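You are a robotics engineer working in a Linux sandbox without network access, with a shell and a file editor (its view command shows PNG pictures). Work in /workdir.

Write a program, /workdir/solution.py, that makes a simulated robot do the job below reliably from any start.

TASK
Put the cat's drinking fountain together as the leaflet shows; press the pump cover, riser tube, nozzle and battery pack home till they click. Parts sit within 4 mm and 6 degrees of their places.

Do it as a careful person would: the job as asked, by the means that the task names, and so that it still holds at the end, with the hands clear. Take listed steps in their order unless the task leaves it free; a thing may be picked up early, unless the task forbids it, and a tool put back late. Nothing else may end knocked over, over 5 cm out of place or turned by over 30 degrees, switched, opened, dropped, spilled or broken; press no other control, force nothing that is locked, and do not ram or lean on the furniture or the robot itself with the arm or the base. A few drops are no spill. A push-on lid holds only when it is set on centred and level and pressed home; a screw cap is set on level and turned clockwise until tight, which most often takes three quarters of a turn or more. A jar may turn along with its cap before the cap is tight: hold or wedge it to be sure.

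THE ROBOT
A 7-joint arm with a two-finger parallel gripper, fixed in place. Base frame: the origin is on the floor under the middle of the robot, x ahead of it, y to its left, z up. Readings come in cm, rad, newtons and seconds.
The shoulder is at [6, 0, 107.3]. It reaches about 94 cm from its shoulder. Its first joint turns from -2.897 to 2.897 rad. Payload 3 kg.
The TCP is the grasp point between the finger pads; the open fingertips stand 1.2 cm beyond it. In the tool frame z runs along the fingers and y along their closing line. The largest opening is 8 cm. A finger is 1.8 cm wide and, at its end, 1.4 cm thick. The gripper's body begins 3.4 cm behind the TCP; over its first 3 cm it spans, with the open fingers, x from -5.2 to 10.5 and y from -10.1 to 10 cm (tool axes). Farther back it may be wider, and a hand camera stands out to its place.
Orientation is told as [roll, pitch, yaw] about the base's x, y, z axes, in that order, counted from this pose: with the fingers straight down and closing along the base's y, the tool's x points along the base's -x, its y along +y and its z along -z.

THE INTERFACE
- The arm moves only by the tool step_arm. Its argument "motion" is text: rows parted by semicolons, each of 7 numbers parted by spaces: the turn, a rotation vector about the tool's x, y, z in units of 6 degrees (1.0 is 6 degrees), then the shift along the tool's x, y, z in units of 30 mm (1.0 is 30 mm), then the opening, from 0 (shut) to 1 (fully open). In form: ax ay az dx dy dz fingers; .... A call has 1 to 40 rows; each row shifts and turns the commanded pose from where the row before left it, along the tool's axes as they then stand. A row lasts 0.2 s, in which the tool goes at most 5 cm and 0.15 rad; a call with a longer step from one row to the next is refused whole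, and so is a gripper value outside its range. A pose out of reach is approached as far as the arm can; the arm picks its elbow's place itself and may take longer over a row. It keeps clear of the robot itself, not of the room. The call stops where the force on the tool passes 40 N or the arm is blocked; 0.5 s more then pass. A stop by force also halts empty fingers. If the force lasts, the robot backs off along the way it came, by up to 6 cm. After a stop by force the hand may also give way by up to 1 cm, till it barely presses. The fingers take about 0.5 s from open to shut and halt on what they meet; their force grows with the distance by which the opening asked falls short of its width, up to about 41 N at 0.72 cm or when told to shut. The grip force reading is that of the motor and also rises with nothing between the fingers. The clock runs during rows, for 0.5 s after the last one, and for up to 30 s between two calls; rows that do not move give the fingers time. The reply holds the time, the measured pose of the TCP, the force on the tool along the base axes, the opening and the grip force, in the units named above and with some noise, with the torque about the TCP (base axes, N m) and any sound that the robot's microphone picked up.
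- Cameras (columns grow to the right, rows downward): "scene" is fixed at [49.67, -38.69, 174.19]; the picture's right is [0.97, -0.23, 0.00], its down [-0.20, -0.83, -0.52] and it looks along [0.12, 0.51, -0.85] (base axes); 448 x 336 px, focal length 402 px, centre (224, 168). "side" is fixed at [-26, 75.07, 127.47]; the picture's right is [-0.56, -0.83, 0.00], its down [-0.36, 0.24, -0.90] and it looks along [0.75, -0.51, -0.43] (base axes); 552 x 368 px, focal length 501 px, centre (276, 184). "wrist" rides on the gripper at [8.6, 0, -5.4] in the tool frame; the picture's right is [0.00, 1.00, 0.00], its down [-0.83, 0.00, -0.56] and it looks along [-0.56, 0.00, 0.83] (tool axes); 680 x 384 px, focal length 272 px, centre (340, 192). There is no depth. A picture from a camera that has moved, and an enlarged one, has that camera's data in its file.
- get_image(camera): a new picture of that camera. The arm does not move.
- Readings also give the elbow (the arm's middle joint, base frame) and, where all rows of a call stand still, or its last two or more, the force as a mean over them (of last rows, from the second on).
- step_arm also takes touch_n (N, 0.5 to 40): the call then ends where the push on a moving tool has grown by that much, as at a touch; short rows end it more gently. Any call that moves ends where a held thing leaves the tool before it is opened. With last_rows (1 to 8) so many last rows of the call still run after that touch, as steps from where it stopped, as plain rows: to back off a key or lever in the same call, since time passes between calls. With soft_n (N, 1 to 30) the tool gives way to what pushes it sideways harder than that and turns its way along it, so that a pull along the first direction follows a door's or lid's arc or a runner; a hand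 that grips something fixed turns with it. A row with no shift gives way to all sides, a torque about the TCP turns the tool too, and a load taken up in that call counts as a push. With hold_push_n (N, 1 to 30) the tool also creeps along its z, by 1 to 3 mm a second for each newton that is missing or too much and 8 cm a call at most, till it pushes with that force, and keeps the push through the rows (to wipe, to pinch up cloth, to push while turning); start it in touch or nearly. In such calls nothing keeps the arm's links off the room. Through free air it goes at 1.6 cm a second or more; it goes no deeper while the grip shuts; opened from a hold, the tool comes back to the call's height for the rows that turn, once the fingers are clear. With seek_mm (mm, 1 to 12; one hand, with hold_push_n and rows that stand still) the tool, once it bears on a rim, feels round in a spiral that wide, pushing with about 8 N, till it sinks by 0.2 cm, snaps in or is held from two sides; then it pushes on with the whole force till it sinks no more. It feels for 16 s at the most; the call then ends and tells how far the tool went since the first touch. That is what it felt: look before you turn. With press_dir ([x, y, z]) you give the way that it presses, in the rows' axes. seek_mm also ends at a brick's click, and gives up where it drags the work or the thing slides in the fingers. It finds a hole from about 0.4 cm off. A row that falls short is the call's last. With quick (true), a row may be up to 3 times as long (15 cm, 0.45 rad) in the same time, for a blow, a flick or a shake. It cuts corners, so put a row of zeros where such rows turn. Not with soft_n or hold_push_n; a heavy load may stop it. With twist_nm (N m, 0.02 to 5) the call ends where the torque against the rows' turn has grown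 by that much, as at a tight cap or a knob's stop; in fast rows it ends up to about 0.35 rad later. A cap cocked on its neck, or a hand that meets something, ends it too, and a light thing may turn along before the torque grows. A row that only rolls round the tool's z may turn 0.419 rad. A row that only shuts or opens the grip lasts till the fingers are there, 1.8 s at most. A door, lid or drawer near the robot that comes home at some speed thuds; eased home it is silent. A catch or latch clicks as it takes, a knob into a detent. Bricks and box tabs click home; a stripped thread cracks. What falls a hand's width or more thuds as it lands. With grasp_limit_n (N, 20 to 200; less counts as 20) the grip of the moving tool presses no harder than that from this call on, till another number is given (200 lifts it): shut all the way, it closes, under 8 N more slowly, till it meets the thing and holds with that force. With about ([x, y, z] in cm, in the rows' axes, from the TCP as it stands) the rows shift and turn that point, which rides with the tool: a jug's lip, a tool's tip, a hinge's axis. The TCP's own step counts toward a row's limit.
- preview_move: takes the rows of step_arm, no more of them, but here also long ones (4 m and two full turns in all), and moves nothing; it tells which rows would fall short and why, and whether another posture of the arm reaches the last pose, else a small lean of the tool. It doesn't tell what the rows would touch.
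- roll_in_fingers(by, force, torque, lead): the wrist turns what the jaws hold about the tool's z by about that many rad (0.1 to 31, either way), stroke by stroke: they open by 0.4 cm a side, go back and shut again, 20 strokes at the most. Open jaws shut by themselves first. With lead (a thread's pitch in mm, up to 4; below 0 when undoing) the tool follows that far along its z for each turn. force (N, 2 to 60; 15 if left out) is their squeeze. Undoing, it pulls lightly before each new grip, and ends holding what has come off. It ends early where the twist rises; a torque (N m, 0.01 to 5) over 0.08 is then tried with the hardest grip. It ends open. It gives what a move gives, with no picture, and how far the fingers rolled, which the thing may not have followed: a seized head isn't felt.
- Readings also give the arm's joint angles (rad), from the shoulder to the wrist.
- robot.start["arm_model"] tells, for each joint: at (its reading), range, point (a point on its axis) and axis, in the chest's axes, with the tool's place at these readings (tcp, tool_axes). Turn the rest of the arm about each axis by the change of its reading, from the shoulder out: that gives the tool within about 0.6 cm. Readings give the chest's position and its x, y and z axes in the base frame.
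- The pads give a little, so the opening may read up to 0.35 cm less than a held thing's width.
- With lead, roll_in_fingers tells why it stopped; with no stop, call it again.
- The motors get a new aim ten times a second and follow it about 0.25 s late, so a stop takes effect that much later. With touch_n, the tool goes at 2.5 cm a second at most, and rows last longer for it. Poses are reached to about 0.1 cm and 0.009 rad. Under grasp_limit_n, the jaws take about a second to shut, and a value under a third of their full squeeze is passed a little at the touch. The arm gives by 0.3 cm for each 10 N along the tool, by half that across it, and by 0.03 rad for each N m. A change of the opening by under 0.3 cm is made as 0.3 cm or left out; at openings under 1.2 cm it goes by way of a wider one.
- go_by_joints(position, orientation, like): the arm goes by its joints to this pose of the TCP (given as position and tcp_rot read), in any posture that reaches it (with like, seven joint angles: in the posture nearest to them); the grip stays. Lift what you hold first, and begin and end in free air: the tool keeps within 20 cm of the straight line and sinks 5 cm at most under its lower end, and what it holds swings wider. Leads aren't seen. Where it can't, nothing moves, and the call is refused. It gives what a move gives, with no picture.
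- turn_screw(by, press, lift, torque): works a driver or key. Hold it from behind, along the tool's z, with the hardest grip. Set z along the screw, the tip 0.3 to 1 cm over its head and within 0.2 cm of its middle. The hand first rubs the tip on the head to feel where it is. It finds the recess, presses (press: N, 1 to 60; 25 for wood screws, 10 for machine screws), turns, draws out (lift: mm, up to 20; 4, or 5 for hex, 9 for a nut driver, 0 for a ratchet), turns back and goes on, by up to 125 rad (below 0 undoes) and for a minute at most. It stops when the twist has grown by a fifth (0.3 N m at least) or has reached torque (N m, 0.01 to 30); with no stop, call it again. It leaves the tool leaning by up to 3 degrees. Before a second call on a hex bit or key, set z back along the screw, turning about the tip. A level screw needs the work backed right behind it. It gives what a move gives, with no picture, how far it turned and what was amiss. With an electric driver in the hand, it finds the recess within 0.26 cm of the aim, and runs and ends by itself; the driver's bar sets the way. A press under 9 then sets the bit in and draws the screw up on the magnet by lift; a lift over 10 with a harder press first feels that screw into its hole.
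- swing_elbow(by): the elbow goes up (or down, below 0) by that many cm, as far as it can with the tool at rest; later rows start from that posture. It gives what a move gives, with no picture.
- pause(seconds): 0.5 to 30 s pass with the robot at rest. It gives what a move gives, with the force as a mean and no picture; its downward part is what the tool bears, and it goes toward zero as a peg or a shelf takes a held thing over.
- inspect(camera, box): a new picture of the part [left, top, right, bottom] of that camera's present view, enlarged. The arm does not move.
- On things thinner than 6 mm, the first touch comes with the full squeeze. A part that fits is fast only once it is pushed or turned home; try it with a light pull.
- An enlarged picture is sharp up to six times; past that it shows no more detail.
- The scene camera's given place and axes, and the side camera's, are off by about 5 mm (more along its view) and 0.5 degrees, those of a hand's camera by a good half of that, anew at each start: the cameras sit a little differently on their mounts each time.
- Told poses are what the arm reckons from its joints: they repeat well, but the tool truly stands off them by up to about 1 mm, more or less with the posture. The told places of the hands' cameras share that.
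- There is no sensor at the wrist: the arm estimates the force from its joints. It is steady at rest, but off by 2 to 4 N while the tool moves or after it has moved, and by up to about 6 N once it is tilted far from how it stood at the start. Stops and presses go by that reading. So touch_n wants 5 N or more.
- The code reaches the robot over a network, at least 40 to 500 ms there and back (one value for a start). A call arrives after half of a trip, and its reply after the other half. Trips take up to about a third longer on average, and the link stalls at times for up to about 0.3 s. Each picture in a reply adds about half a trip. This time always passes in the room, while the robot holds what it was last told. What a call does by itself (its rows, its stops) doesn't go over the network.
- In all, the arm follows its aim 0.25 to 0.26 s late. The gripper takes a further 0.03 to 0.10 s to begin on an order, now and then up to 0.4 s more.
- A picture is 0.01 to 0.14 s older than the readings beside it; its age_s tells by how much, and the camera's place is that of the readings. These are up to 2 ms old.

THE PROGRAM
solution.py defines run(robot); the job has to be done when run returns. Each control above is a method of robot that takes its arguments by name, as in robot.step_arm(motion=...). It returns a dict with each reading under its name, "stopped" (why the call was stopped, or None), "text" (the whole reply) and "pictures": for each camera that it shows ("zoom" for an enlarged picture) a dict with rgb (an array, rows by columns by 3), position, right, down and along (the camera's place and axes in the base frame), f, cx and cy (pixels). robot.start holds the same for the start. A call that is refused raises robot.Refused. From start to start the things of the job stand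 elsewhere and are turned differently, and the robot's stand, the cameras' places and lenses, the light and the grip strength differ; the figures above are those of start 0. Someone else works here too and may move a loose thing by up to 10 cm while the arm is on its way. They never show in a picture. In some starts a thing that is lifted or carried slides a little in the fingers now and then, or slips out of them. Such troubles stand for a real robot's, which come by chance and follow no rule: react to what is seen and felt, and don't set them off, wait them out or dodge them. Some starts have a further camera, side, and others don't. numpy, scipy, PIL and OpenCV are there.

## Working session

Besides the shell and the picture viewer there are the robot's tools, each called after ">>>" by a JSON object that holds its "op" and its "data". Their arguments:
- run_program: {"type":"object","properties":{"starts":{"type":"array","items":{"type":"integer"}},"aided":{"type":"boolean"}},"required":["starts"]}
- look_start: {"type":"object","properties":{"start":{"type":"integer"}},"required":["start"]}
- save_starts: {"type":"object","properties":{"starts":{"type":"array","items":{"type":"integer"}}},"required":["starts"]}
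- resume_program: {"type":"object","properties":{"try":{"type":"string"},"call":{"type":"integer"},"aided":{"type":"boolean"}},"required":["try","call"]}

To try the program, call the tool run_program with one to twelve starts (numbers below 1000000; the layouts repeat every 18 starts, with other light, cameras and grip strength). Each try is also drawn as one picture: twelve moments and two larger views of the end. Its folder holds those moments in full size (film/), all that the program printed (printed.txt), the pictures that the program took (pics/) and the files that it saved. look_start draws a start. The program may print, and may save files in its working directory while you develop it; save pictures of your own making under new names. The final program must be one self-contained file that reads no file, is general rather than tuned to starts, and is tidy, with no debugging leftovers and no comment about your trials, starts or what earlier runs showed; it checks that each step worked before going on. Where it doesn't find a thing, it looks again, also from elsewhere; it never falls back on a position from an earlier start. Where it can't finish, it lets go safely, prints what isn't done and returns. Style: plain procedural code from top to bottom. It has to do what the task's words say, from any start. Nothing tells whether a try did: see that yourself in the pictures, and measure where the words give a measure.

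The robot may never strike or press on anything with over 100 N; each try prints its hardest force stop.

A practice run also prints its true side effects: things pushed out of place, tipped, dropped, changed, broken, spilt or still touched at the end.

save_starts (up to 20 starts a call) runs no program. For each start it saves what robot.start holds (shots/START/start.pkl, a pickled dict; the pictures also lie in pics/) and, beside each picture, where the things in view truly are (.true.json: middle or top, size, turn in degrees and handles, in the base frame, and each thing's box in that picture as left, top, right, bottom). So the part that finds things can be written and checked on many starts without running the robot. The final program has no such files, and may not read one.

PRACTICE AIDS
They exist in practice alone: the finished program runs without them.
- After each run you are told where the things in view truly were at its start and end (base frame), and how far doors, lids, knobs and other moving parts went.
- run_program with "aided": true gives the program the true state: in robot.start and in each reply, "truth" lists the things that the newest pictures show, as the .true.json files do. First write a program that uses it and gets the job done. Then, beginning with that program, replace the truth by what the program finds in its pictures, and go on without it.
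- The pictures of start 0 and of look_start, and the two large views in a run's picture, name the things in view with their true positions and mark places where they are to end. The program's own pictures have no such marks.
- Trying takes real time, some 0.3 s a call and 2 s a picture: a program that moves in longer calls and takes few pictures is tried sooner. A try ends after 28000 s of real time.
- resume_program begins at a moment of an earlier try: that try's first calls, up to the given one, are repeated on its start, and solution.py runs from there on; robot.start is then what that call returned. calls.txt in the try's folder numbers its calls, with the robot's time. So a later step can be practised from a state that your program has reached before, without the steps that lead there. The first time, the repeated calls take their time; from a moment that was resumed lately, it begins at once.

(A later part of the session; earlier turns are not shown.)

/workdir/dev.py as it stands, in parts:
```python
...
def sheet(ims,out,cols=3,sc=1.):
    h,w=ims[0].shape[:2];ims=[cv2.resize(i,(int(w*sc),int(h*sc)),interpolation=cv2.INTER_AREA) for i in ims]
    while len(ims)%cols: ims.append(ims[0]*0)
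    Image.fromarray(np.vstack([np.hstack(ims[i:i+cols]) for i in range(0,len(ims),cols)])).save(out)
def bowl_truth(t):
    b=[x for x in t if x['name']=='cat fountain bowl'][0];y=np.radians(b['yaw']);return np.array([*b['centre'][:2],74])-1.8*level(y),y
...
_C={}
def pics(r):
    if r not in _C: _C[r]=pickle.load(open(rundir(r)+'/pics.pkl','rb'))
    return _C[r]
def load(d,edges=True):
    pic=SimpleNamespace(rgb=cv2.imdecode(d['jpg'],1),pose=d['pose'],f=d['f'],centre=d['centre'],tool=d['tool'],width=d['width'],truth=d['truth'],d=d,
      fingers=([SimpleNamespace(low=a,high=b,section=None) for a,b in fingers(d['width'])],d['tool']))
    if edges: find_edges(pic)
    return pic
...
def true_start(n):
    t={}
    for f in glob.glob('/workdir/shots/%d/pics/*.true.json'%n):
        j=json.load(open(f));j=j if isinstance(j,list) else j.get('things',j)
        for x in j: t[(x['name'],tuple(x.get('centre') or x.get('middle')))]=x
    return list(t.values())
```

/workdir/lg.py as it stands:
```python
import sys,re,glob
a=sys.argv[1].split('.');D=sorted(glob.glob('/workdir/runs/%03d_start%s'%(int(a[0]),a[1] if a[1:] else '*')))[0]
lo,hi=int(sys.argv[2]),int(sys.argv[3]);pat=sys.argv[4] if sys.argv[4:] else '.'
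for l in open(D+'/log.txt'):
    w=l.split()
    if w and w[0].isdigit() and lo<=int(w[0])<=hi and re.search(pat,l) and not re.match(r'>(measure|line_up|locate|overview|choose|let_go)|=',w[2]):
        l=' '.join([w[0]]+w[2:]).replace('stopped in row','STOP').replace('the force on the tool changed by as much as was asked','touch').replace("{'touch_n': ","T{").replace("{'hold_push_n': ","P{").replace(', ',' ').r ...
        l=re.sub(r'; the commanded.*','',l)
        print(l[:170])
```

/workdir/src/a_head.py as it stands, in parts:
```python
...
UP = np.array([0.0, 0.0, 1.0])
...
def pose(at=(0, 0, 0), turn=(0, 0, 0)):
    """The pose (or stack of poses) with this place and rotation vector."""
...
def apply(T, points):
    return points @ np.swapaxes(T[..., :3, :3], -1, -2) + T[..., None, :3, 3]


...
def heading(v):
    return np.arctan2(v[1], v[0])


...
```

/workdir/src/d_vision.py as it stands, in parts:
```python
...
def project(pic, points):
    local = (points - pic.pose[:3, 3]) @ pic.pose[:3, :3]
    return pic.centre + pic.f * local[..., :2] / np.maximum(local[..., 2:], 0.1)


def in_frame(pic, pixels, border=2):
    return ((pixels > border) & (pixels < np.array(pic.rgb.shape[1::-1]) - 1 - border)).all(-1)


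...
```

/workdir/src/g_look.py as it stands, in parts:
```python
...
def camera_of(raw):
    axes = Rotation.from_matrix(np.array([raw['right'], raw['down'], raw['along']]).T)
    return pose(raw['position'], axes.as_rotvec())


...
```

```bash
cd /workdir; cat > t9.py <<'E'
exec(open('/workdir/dev.py').read())
import re,os
s=np.array([6,0,0])
for n in range(18):
    tr=true_start(n);b,y=bowl_truth(tr)
    st=pickle.load(open('shots/%d/start.pkl'%n,'rb'));sc=camera_of(st['pictures']['scene']);mid=sc[:3,3]+sc[:3,2]*(74-sc[2,3])/sc[2,2]
    Ls=None
    for D in sorted(glob.glob('runs/0*_start%d'%n))[::-1]:
        if os.path.exists(D+'/pics.pkl'):
            try: P=pickle.load(open(D+'/pics.pkl','rb'))
            except Exception: continue
            if P and P[-1].get('leaflet') is not None: Ls=P[-1]['leaflet'];break
    o='%d bowl r %.0f az %.0f mid r %.0f az %.0f'%(n,norm((b-s)[:2]),np.degrees(heading(b-s)),norm((mid-s)[:2]),np.degrees(heading(mid-s)))
    if Ls is not None:
        p=Ls[:3,3];o+=' leaflet r %.0f az %.0f facing %.0f'%(norm((p-s)[:2]),np.degrees(heading(p-s)),np.degrees(heading(Ls[:3,1])))+' bowl in L %s mid in L %s sh in L %s'%tuple(apply(inv(Ls),np.array([b,mid,s]))[:,:2].round(0))
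    print(o)
E
python3 t9.py; python3 - <<'E'
import glob,cv2,numpy as np
ims=[cv2.imread('/workdir/shots/%d/pics/000_scene.png'%n) for n in (0,2,8,13,17,10)]
ims=[cv2.resize(i,(448,336)) for i in ims]
cv2.imwrite('/workdir/v.png',np.vstack([np.hstack(ims[:3]),np.hstack(ims[3:])]))
E
```

```text
0 bowl r 59 az 26 mid r 62 az 20 leaflet r 78 az 34 facing 45 bowl in L [  4. -21.] mid in L [ 11. -20.] sh in L [-14. -77.]
1 bowl r 66 az 73 mid r 65 az 74 leaflet r 84 az 76 facing 93 bowl in L [ -1. -19.] mid in L [ -3. -20.] sh in L [-24. -81.]
2 bowl r 49 az -27 mid r 46 az -38 leaflet r 73 az -28 facing 0 bowl in L [-12. -21.] mid in L [ -6. -29.] sh in L [-35. -65.]
3 bowl r 59 az 66 mid r 49 az 63 leaflet r 80 az 73 facing 95 bowl in L [ -2. -23.] mid in L [ -4. -32.] sh in L [-30. -75.]
4 bowl r 59 az 87 mid r 64 az 74 leaflet r 77 az 76 facing 88 bowl in L [-14. -16.] mid in L [ -1. -12.] sh in L [-16. -75.]
5 bowl r 58 az 76 mid r 47 az 71 leaflet r 77 az 80 facing 90 bowl in L [  1. -20.] mid in L [  2. -31.] sh in L [-13. -76.]
6 bowl r 55 az 67 mid r 56 az 63 leaflet r 74 az 71 facing 92 bowl in L [ -3. -20.] mid in L [  1. -20.] sh in L [-26. -70.]
7 bowl r 63 az 36 mid r 54 az 38
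8 bowl r 72 az 18 mid r 57 az 33
9 bowl r 59 az -25 mid r 50 az -28 leaflet r 73 az -24 facing 1 bowl in L [ -4. -14.] mid in L [ -6. -23.] sh in L [-30. -67.]
10 bowl r 50 az -31 mid r 49 az -31 leaflet r 73 az -25 facing 5 bowl in L [ -7. -23.] mid in L [ -7. -23.] sh in L [-36. -63.]
11 bowl r 60 az 78 mid r 55 az 69 leaflet r 83 az 82 facing 92 bowl in L [ -0. -24.] mid in L [  7. -31.] sh in L [-15. -82.]
12 bowl r 66 az 78 mid r 61 az 68 leaflet r 83 az 82 facing 93 bowl in L [  1. -17.] mid in L [ 10. -26.] sh in L [-16. -81.]
13 bowl r 40 az 25 mid r 57 az 25
14 bowl r 59 az 79 mid r 55 az 61 leaflet r 78 az 79 facing 87 bowl in L [ -2. -19.] mid in L [ 13. -28.] sh in L [-11. -77.]
15 bowl r 63 az 56 mid r 61 az 56 leaflet r 83 az 53 facing 45 bowl in L [ -1. -21.] mid in L [  0. -22.] sh in L [ 12. -82.]
16 bowl r 50 az 75 mid r 58 az 69 leaflet r 71 az 82 facing 88 bowl in L [  3. -22.] mid in L [ 11. -16.] sh in L [ -7. -71.]
17 bowl r 48 az 70 mid r 63 az 70
```

View /workdir/v.png

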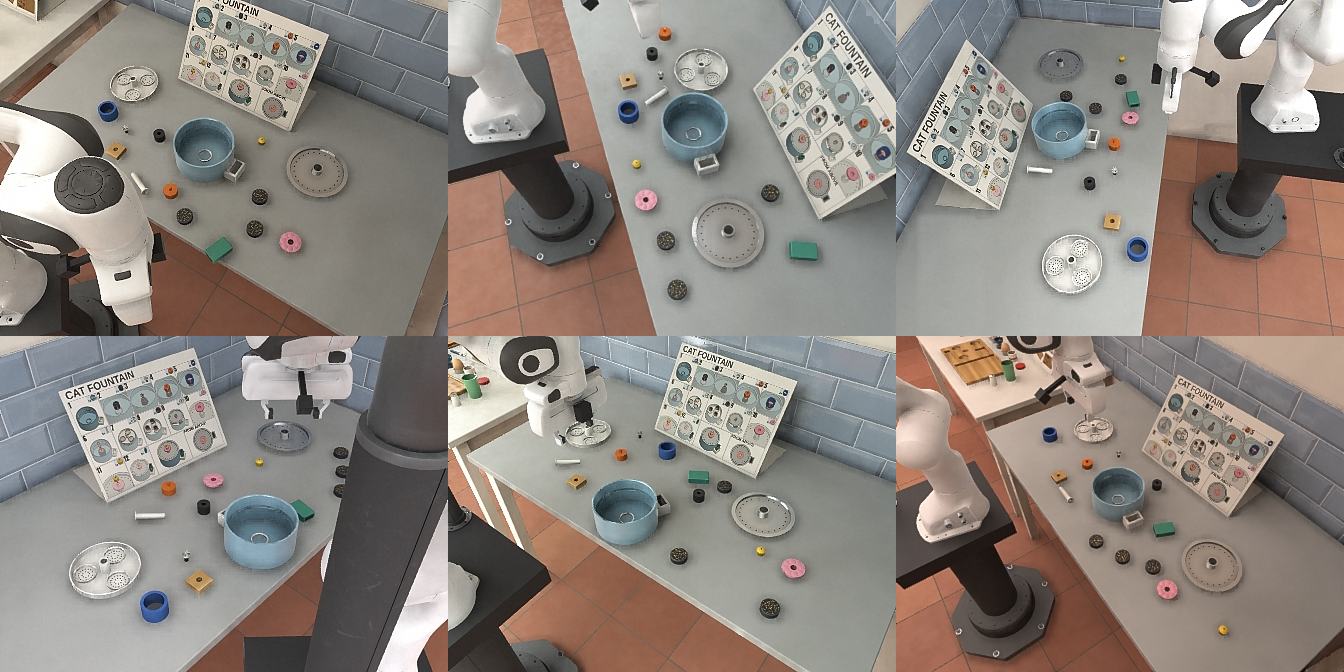

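```bash
cd /workdir; python3 lg.py 19.9 84 190 'fit|grip|!|preview|>|STOP' | cut -c1-200 | head -60; python3 lg.py 19.9 178 186 | cut -c1-220
```

```text
84 fit#25 pump q0.83 d [-0.09 0.02 0.03] [0.1 0.1 0 ] ERR [0.01 -0.07 0.02] tilt 0.1/0
84 fit#25 pump q0.81 d [ 0.02 -0.01 0 ] [0 0 -0.] ERR [0.02 -0.08 -0.01] tilt 0.0/0
84 >advance impeller
90 fit#27 impeller q0.65 d [-0.44 -0.38 0 ] [ 0 0 -9.6] ERR [0.06 -0.08 -0.01] tilt 0.0/0
91 preview would fall short: row 4 5 (row 4: joint 4 at its end (1 is at the shoulder); short by 1.6 cm and 0.087 rad; another posture of the arm reaches the last pose)
92 preview would fall short: row 4 5 (row 4: joint 4 at its end (1 is at the shoulder); short by 1.6 cm and 0.087 rad; another posture of the arm reaches the last pose)
93 preview would fall short: row 4 5 (row 4: joint 4 at its end (1 is at the shoulder); short by 1.6 cm and 0.105 rad; another posture of the arm reaches the last pose)
94 preview would fall short: row 4 5 (row 4: joint 4 at its end (1 is at the shoulder); short by 1.4 cm and 0.087 rad; another posture of the arm reaches the last pose)
95 preview would fall short: row 5 6 (row 5: joint 4 at its end (1 is at the shoulder); short by 1.4 cm and 0.105 rad; another posture of the arm reaches the last pose)
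96 preview would fall short: row 5 6 (row 5: joint 4 at its end (1 is at the shoulder); short by 1.4 cm and 0.105 rad; another posture of the arm reaches the last pose)
97 preview would fall short: row 5 6 (row 5: joint 4 at its end (1 is at the shoulder); short by 1.4 cm and 0.122 rad; another posture of the arm reaches the last pose)
98 preview would fall short: row 6 7 (row 6: joint 4 at its end (1 is at the shoulder); short by 1.3 cm and 0.122 rad; another posture of the arm reaches the last pose)
99 preview would fall short: row 6 7 (row 6: joint 4 at its end (1 is at the shoulder); short by 1.4 cm and 0.14 rad; another posture of the arm reaches the last pose)
100 preview would fall short: row 6 7 (row 6: joint 4 at its end (1 is at the shoulder); short by 1.3 cm and 0.14 rad; another posture of the arm reaches the last pose)
101 preview would fall short: row 7 8 (row 7: joint 4 at its end (1 is at the shoulder); short by 1.4 cm and 0.157 rad; another posture of the arm reaches the last pose)
102 preview would fall short: row 7 8 (row 7: joint 4 at its end (1 is at the shoulder); short by 1.2 cm and 0.157 rad; another posture of the arm reaches the last pose)
102 grip True None
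103 preview would fall short: row 4 5 (row 4: joint 4 at its end (1 is at the shoulder); short by 1.6 cm and 0.087 rad; another posture of the arm reaches the last pose)
104 preview would fall short: row 4 5 (row 4: joint 4 at its end (1 is at the shoulder); short by 1.6 cm and 0.087 rad; another posture of the arm reaches the last pose)
105 preview would fall short: row 4 5 (row 4: joint 4 at its end (1 is at the shoulder); short by 1.6 cm and 0.087 rad; another posture of the arm reaches the last pose)
106 preview would fall short: row 4 5 (row 4: joint 4 at its end (1 is at the shoulder); short by 1.4 cm and 0.087 rad; another posture of the arm reaches the last pose)
107 preview would fall short: row 5 6 (row 5: joint 4 at its end (1 is at the shoulder); short by 1.5 cm and 0.105 rad; another posture of the arm reaches the last pose)
108 preview would fall short: row 5 6 (row 5: joint 4 at its end (1 is at the shoulder); short by 1.4 cm and 0.105 rad; another posture of the arm reaches the last pose)
109 preview would fall short: row 5 6 (row 5: joint 4 at its end (1 is at the shoulder); short by 1.5 cm and 0.122 rad; another posture of the arm reaches the last pose)
110 preview would fall short: row 6 7 (row 6: joint 4 at its end (1 is at the shoulder); short by 1.3 cm and 0.122 rad; another posture of the arm reaches the last pose)
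111 preview would fall short: row 6 7 (row 6: joint 4 at its end (1 is at the shoulder); short by 1.3 cm and 0.122 rad; another posture of the arm reaches the last pose)
112 preview would fall short: row 6 7 (row 6: joint 4 at its end (1 is at the shoulder); short by 1.2 cm and 0.122 rad; another posture of the arm reaches the last pose)
113 preview would fall short: row 7 8 (row 7: joint 4 at its end (1 is at the shoulder); short by 1.3 cm and 0.14 rad; another posture of the arm reaches the last pose)
114 preview would fall short: row 7 8 (row 7: joint 4 at its end (1 is at the shoulder); short by 1.2 cm and 0.14 rad; another posture of the arm reaches the last pose)
114 grip False None
114 ! the hand cannot get at it
114 >get_clear
116 >advance impeller
120 fit#29 impeller q0.58 d [ 0.03 -0.12 0 ] [ 0 0 -9.8] ERR [0.03 -0.07 -0.01] tilt 0.0/0
121 preview would fall short: row 6 7 (row 6: joint 4 at its end (1 is at the shoulder); short by 1.2 cm and 0.122 rad; another posture of the arm reaches the last pose)
122 preview would fall short: row 5 6 (row 5: joint 4 at its end (1 is at the shoulder); short by 1.4 cm and 0.105 rad; another posture of the arm reaches the last pose)
123 preview would fall short: row 4 5 (row 4: joint 4 at its end (1 is at the shoulder); short by 1.3 cm and 0.087 rad; another posture of the arm reaches the last pose)
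124 preview would fall short: row 5 6 (row 5: joint 4 at its end (1 is at the shoulder); short by 1.2 cm and 0.087 rad; another posture of the arm reaches the last pose)
125 preview would fall short: row 8 9 (row 8: joint 4 at its end (1 is at the shoulder); short by 1.1 cm and 0.157 rad; another posture of the arm reaches the last pose)
126 preview would fall short: row 4 5 (row 4: joint 4 at its end (1 is at the shoulder); short by 1.3 cm and 0.087 rad; another posture of the arm reaches the last pose)
127 preview would fall short: row 6 7 (row 6: joint 4 at its end (1 is at the shoulder); short by 1.3 cm and 0.122 rad; another posture of the arm reaches the last pose)
128 preview would fall short: row 5 6 (row 5: joint 4 at its end (1 is at the shoulder); short by 1.4 cm and 0.087 rad; another posture of the arm reaches the last pose)
129 preview would fall short: row 7 8 (row 7: joint 4 at its end (1 is at the shoulder); short by 1.1 cm and 0.14 rad; another posture of the arm reaches the last pose)
130 preview would fall short: row 5 6 (row 5: joint 4 at its end (1 is at the shoulder); short by 1.4 cm and 0.105 rad; another posture of the arm reaches the last pose)
131 preview would fall short: row 6 7 (row 6: joint 4 at its end (1 is at the shoulder); short by 1.2 cm and 0.122 rad; another posture of the arm reaches the last pose)
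132 preview would fall short: row 12 13 14 15 (row 12: joint 4 7 at its end (1 is at the shoulder); short by 0.4 cm and 0.087 rad; another posture of the arm reaches the 
132 grip True None
133 preview would fall short: row 6 7 (row 6: joint 4 at its end (1 is at the shoulder); short by 1.2 cm and 0.122 rad; another posture of the arm reaches the last pose)
134 preview would fall short: row 5 6 (row 5: joint 4 at its end (1 is at the shoulder); short by 1.3 cm and 0.105 rad; another posture of the arm reaches the last pose)
135 preview would fall short: row 8 9 (row 8: joint 4 at its end (1 is at the shoulder); short by 1.1 cm and 0.14 rad; another posture of the arm reaches the last pose)
136 preview would fall short: row 9 10 (row 9: joint 4 at its end (1 is at the shoulder); short by 1.0 cm and 0.157 rad; another posture of the arm reaches the last pose)
137 preview would fall short: row 5 6 (row 5: joint 4 at its end (1 is at the shoulder); short by 1.3 cm and 0.087 rad; another posture of the arm reaches the last pose)
138 preview would fall short: row 6 7 (row 6: joint 4 at its end (1 is at the shoulder); short by 1.1 cm and 0.105 rad; another posture of the arm reaches the last pose)
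139 preview would fall short: row 5 6 (row 5: joint 4 at its end (1 is at the shoulder); short by 1.3 cm and 0.087 rad; another posture of the arm reaches the last pose)
140 preview would fall short: row 4 5 (row 4: joint 4 at its end (1 is at the shoulder); short by 1.3 cm and 0.087 rad; another posture of the arm reaches the last pose)
141 preview would fall short: row 5 6 (row 5: joint 4 at its end (1 is at the shoulder); short by 1.1 cm and 0.087 rad; another posture of the arm reaches the last pose)
142 preview would fall short: row 7 8 (row 7: joint 4 at its end (1 is at the shoulder); short by 1.1 cm and 0.105 rad; another posture of the arm reaches the last pose)
143 preview would fall short: row 6 7 (row 6: joint 4 at its end (1 is at the shoulder); short by 1.2 cm and 0.105 rad; another posture of the arm reaches the last pose)
144 preview would fall short: row 11 12 (row 11: joint 4 at its end (1 is at the shoulder); short by 1.0 cm and 0.192 rad; another posture of the arm reaches the last pos
144 grip False None
178 step 1 [29.31 0.76 79.56] [0.0 0.15 -0.957] F [-1.0 0.2 0.5] w 3.33 0.1
179 step 6 T{7} [29.31 0.67 76.62] [0.0 0.152 -0.948] F [0.0 0.4 1.2] w 3.33 0.0
180 step 1 [29.3 0.67 76.63] [0.0 0.152 -0.948] F [-0.1 0.6 1.1] w 1.67 30.2
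181 step 3 [29.33 0.62 79.09] [0.0 0.15 -0.948] F [-0.6 1.2 1.7] w 1.67 30.0
182 step 2 [29.55 0.64 82.06] [0.0 0.152 -0.948] F [-0.8 -0.5 1.9] w 1.67 29.7
183 step 1 [29.59 0.59 82.4] [-0.002 0.152 -0.948] F [0.7 0.2 1.4] w 1.67 29.6
184 step 1 [29.6 0.61 82.59] [0.0 0.152 -0.95] F [-1.0 0.3 0.7] w 1.67 29.6
185 step 1 [29.58 0.63 82.76] [0.0 0.15 -0.948] F [-1.6 0.3 1.0] w 1.67 29.8
185 ! the hand did not get there
185 >get_clear
186 step 4 [29.67 0.68 87.77] [-0.008 0.154 -0.951] F [-1.3 -0.4 0.5] w 1.67 30.3
186 >put_down
```

```bash
cd /workdir; python3 lg.py 19.10 126 146 | cut -c1-170; python3 lg.py 19.6 285 300 'fit|!' ; python3 lg.py 19.16 472 545 'fit|touch|snap' | cut -c1-150 | head -50
```

```text
126 fit#32 cover q0.72 d [ 0.07 -0.08 -0.15] [-1.7 -2.5 0 ] ERR [0.07 -0.02 -0.09] tilt 3.0/0
126 fit#32 cover q0.55 d [-0.08 0.05 0 ] [0 0 0.] ERR [0.06 -0.02 0.06] tilt 0.0/0
126 >advance sleeve
128 step 12 [46.75 17.98 94.75] [-0.005 0.452 0.408] F [-2.3 0.2 -0.2] w 7.99 0.1
130 fit#34 sleeve q0.87 d [ 0.04 -0.02 0 ] [0 0 0.] ERR [0.03 -0.07 0.01] tilt 0.0/0
131 grip True ([45.83 17.23 77.61 -0.0 -0.0 0.0 0.12] (7.1 5.6))
131 >pick sleeve
132 step 4 [45.62 17.23 82.5] [0.005 0.002 0.524] F [-0.8 0.3 1.8] w 7.09 0.0
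133 fit#35 sleeve q0.88 d [-0.02 -0.02 0 ] [ 0 0 -0.] ERR [0.0 -0.1 0.01] tilt 0.0/0
134 step 1 [45.68 17.23 80.57] [-0.002 -0.002 0.524] F [-0.1 0.2 1.4] w 7.09 0.0
135 step 6 T{7} [45.64 17.24 77.58] [-0.002 -0.002 0.524] F [-1.2 0.1 1.5] w 7.09 0.0
136 step 1 [45.65 17.24 77.6] [-0.002 -0.004 0.524] F [-1.0 0.3 1.8] w 5.44 0.8
137 step 3 [45.67 17.21 80.04] [-0.002 -0.004 0.524] F [-1.0 0.7 -0.8] w 5.44 1.5
137 >insert sleeve
139 step 2 [45.61 17.16 87.93] [0.0 -0.003 0.522] F [0.0 0.6 0.3] w 5.44 0.8
140 step 11 [48.59 -25.45 87.99] [-0.003 -0.001 -0.644] F [-0.5 0.7 -0.1] w 5.4 0.1
141 step 1 [48.71 -25.44 84.02] [-0.005 -0.001 -0.644] F [-1.0 0.0 0.5] w 5.4 0.0
142 fit#36 sleeve q0.15 d [ 0.56 -0.03 0.36] [ 0.2 16.8 0 ] ERR [0.17 4.71 3.9] tilt 17.0/90
142 ! it is not in the fingers as it should be
142 ! it is not in the fingers as it should be
142 ! it is not in the fingers as it should be
142 ! it is not in the fingers as it should be
142 >get_clear
143 step 1 [48.66 -25.44 84.03] [-0.003 -0.001 -0.644] F [-0.6 -0.8 -0.1] w 6.41 0.1
144 step 4 [48.64 -25.43 89.02] [-0.003 -0.003 -0.644] F [-1.1 1.7 -0.4] w 6.41 0.1
144 >advance sleeve
146 step 11 [46.74 17.88 94.78] [-0.007 0.452 0.405] F [-2.1 0.6 0.8] w 7.99 0.1
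291 fit#68 filter q0.45 d [-0.01 -0.01 0.01] [-0.1 -0.1 0 ] ERR [-0.05 -0.02 -0.0] tilt 0.1/0
291 fit#68 basket q0.53 d [-0.05 -0.02 0 ] [0 0 0.6] ERR [-0.08 0.07 0.04] tilt 0.0/0
298 fit#69 filter q0.54 d [ 0.13 -0.17 0.42] [ 0.3 -1. 0 ] ERR [0.05 -0.1 0.26] tilt 1.0/0
298 ! it does not sit home
476 fit#108 battery q0.79 d [-0.04 -0.05 0 ] [0 0 -0.] ERR [-0.03 -0.02 0.03] tilt 0.0/0
479 fit#109 battery q0.77 d [-0.05 0.04 0 ] [ 0 0 -0.2] ERR [-0.08 0.02 0.03] tilt 0.0/0
481 step 6 T{7} [37.95 32.93 79.72] [0.005 0.0 0.801] F [-0.3 0.2 1.8] w 5.5 0.0
488 fit#110 battery q0.71 d [0 0.02 0.04] [-0.4 0.6 -0.4] ERR [-0.05 -0.01 0.03] tilt 0.9/0
488 fit#110 holder q0.62 d [-0.05 0.14 0 ] [0 0 0.3]
490 step 17 T{6} [29.1 48.49 82.99] [-0.007 -0.007 -3.114] F [-0.5 -4.4 -1.6] w 3.97 26.5 STOP 8: touch
491 step 11 T{6} [29.15 48.5 83.03] [-0.009 -0.009 -3.114] F [-0.6 -3.3 1.0] w 3.97 27.1 STOP 3: touch
493 fit#111 battery q0.68 d [-0.01 0 0 ] [-0.1 -0.1 -0.3] ERR [0.0 0.05 0.03] tilt 0.1/1
493 fit#111 holder q0.58 d [0.01 0.04 0 ] [ 0 0 -0.2]
495 step 17 T{6} [29.1 48.57 83.11] [-0.009 -0.007 -3.114] F [-1.0 -0.5 1.9] w 3.97 27.6 STOP 7: touch
496 step 12 T{6} [29.08 48.58 83.12] [-0.009 -0.009 -3.114] F [0.2 -1.4 0.4] w 3.97 26.7 STOP 3: touch
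498 fit#112 battery q0.68 d [ 0.01 0.01 -0.01] [-0.1 0 0.1] ERR [-0.07 0.04 0.06] tilt 0.1/1
498 fit#112 holder q0.63 d [ 0.01 -0.02 0 ] [ 0 0 0.2]
500 fit#113 battery q0.66 d [-0.01 0 -0.02] [ 0 0.3 -0.8] ERR [-0.03 0.02 0.06] tilt 0.3/1
500 fit#113 holder q0.61 d [-0.02 0 0 ] [0 0 0.2]
502 fit#114 battery q0.72 d [ 0.01 0 0.05] [0 0.7 0.8] ERR [-0.09 0.02 0.07] tilt 0.7/1
502 fit#114 holder q0.62 d [0.01 0.01 0 ] [0 0 -0.1]
504 step 17 T{6} [29.28 48.56 83.09] [-0.009 -0.021 -3.114] F [-1.1 -1.5 1.5] w 3.97 26.8 STOP 8: touch
505 step 12 T{6} [29.28 48.57 83.09] [-0.007 -0.023 -3.114] F [-2.2 -1.3 0.4] w 3.97 27.0 STOP 3: touch
507 fit#115 battery q0.70 d [-0.01 -0.01 0.01] [0.2 0.1 0.7] ERR [-0.12 0.08 -0.01] tilt 0.2/2
507 fit#115 holder q0.59 d [ 0 0 0.] [0 0 -0.2]
509 fit#116 battery q0.68 d [ 0 0 -0.02] [ 0.1 -0.2 -0.1] ERR [-0.12 -0.01 0.06] tilt 0.7/2
509 fit#116 holder q0.61 d [0 -0.01 0 ] [0 0 0.1]
511 fit#117 battery q0.72 d [-0.04 -0.01 -0.06] [ 0 -1.1 -0.2] ERR [-0.06 -0.01 0.09] tilt 1.1/2
511 fit#117 holder q0.62 d [ 0.02 0 0 ] [0 0 0.2]
513 step 17 T{6} [29.01 48.55 82.55] [-0.002 -0.004 -3.103] F [0.8 -2.6 0.4] w 3.97 27.1 STOP 10: touch
514 step 9 T{6} [29.09 48.51 82.44] [-0.004 -0.007 -3.105] F [-0.6 -0.9 1.7] w 3.97 27.5 STOP 3: touch
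516 fit#118 battery q0.73 d [0.14 0.01 0.06] [0 2.2 0.2] ERR [-0.08 0.01 0.05] tilt 2.0/0
516 fit#118 holder q0.58 d [0.11 0.03 0 ] [0 0 -0.]
518 fit#119 battery q0.71 d [-0.01 0 0 ] [ 0 0 -0.2] ERR [-0.06 0.03 0.03] tilt 0.2/2
518 fit#119 holder q0.65 d [-0.12 -0.01 0 ] [0 0 0.]
520 fit#120 battery q0.68 d [-0.03 0 -0.02] [ 0.1 -0.6 -0.6] ERR [-0.15 0.07 0.06] tilt 0.7/2
520 fit#120 holder q0.61 d [0.14 0.01 0 ] [0 0 0.1]
522 step 17 T{6} [29.35 48.75 83.25] [-0.002 -0.031 -3.115] F [-0.4 -1.6 2.9] w 3.97 27.3 STOP 7: touch
523 step 13 T{6} [29.33 48.74 83.24] [-0.002 -0.031 -3.115] F [-0.3 -1.1 1.5] w 3.97 27.6 STOP 3: touch
525 fit#121 battery q0.71 d [0.03 0 0.02] [-0.1 0.5 0.8] ERR [-0.08 0.02 0.05] tilt 0.5/1
525 fit#121 holder q0.64 d [ 0.01 0 0 ] [0 0 -0.3]
527 fit#122 battery q0.69 d [-0.02 0.01 -0.01] [ 0 -0.4 -1. ] ERR [-0.13 0.04 0.07] tilt 0.3/1
527 fit#122 holder q0.58 d [-0.16 -0.01 0 ] [ 0 0 0.2]
529 fit#123 battery q0.71 d [-0.01 -0.01 -0.05] [ 0.1 -0.7 0.7] ERR [-0.08 0.05 0.09] tilt 0.6/1
529 fit#123 holder q0.60 d [0 0.04 0 ] [ 0 0 -0.2]
531 step 17 T{6} [29.11 48.51 82.55] [-0.003 -0.023 -3.107] F [-1.0 -0.4 -0.2] w 3.97 26.9 STOP 10: touch
532 step 9 T{6} [29.1 48.53 82.41] [-0.002 -0.023 -3.107] F [-0.9 -1.1 1.8] w 3.97 27.0 STOP 3: touch
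533 step 9 T{6} [29.12 48.5 81.67] [-0.004 -0.021 -3.106] F [1.6 0.3 2.6] w 3.97 26.8 STOP 6: touch
534 step 5 T{6} [29.12 48.5 81.66] [-0.004 -0.021 -3.106] F [0.0 0.0 2.3] w 3.97 27.0 STOP 3: touch
537 step 10 P{22} [29.06 48.54 80.75] [-0.002 -0.016 -3.108] F [0.5 -4.2 19.4] w 3.97 26.9 snap
544 fit#124 battery q0.82 d [0 -0.05 0.1 ] [-0.3 0.9 -0.1] ERR [-0.06 0.04 0.13] tilt 0.9/0
544 fit#124 battery q0.71 d [0.01 0.01 0 ] [0 0 0.3] ERR [-0.1 0.04 0.03] tilt 0.0/0
```

```bash
cd /workdir; cat > t9.py <<'E'
exec(open('/workdir/dev.py').read())
P=pics('19.14');ims=[]
for i,d in enumerate(P[:40]):
    t=[x for x in (d['truth'] or []) if x['name']=='impeller']
    if t and t[0]['tilt']>30:
        p=load(d,False);c=np.array(t[0]['centre']);u=project(p,c[None])[0];s=p.f/norm(c-p.pose[:3,3])
        if in_frame(p,u[None],10)[0] and len(ims)<6:
            print(i,t[0],round(s,1));h=int(2.5*s);ims.append(cv2.resize(cv2.getRectSubPix(p.rgb,(2*h,2*h),tuple(map(float,u))),(260,260),interpolation=cv2.INTER_CUBIC))
for r,i in (('19.9',27),('19.9',29)):
    d=pics(r)[i];p=load(d,False);c=apply(d['fits'][-1]['T'],1.3*UP[None])[0];u=project(p,c[None])[0];s=p.f/norm(c-p.pose[:3,3]);h=int(2.5*s);ims.append(cv2.resize(cv2.getRectSubPix(p.rgb,(2*h,2*h),tuple(map(float,u))),(260,260),interpolation=cv2.INTER_CUBIC))
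sheet(ims,'v.png',4)
import re,collections
Q=collections.defaultdict(list)
for r in (6,9,10,11,12,14,15,16):
    for d in pics('19.%d'%r):
        for k,f in enumerate(d['fits']): Q[d['where'].split('/')[-1]+('*' if 'line_up' in d['where'] and k else ''),f['kind']].append(f['q'])
    _C.clear()
for w in ('measure','measure_hold','measure_hold*','check_seated'):
    print(w,' '.join('%s %.2f/%.2f/%.2f'%(k,*np.quantile(v,(0,.15,.5))) for (a,k),v in Q.items() if a==w))
E
python3 t9.py
```

```text
21 {'name': 'impeller', 'centre': [10.4, 47.5, 74.8], 'size': [1.8, 1.8, 2.6], 'yaw': -114.0, 'tilt': 77, 'foot_top_z': [73.2, 76.3]} 9.1
22 {'name': 'impeller', 'centre': [10.4, 47.5, 74.8], 'size': [1.8, 1.8, 2.6], 'yaw': -114.0, 'tilt': 77, 'foot_top_z': [73.2, 76.3]} 9.6
23 {'name': 'impeller', 'centre': [10.4, 47.5, 74.8], 'size': [1.8, 1.8, 2.6], 'yaw': -114.0, 'tilt': 77, 'foot_top_z': [73.2, 76.3]} 48.2
24 {'name': 'impeller', 'centre': [10.4, 47.5, 74.8], 'size': [1.8, 1.8, 2.6], 'yaw': -114.0, 'tilt': 77, 'foot_top_z': [73.2, 76.3]} 5.8
25 {'name': 'impeller', 'centre': [10.4, 47.5, 74.8], 'size': [1.8, 1.8, 2.6], 'yaw': -114.0, 'tilt': 77, 'foot_top_z': [73.2, 76.3]} 6.7
26 {'name': 'impeller', 'centre': [10.4, 47.5, 74.8], 'size': [1.8, 1.8, 2.6], 'yaw': -114.0, 'tilt': 77, 'foot_top_z': [73.2, 76.3]} 6.1
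measure pump 0.66/0.68/0.82 impeller 0.00/0.25/0.41 cover 0.38/0.51/0.58 sleeve 0.56/0.74/0.82 riser 0.36/0.42/0.71 basket 0.01/0.59/0.67 filter 0.35/0.59/0.72 dish 0.59/0.73/0.77 flower 0.44/0.45/0.60 nozzle 0.75/0.75/0.81 battery 0.48/0.62/0.71
measure_hold pump 0.63/0.66/0.70 impeller 0.43/0.48/0.53 cover 0.78/0.79/0.82 sleeve 0.15/0.60/0.72 riser 0.58/0.63/0.74 basket 0.03/0.64/0.69 filter 0.34/0.38/0.49 dish 0.61/0.63/0.67 flower 0.45/0.47/0.53 nozzle 0.71/0.75/0.81 battery 0.66/0.68/0.72
measure_hold* bowl 0.45/0.49/0.54 pump 0.64/0.67/0.72 cover 0.35/0.50/0.62 basket 0.44/0.48/0.54 riser 0.70/0.75/0.77 holder 0.58/0.59/0.62
check_seated pump 0.69/0.75/0.77 impeller 0.39/0.40/0.45 cover 0.45/0.51/0.65 sleeve 0.72/0.84/0.93 riser 0.67/0.70/0.77 basket 0.49/0.54/0.62 filter 0.35/0.48/0.63 dish 0.61/0.73/0.79 flower 0.57/0.59/0.70 nozzle 0.73/0.75/0.81 battery 0.71/0.72/0.80
```

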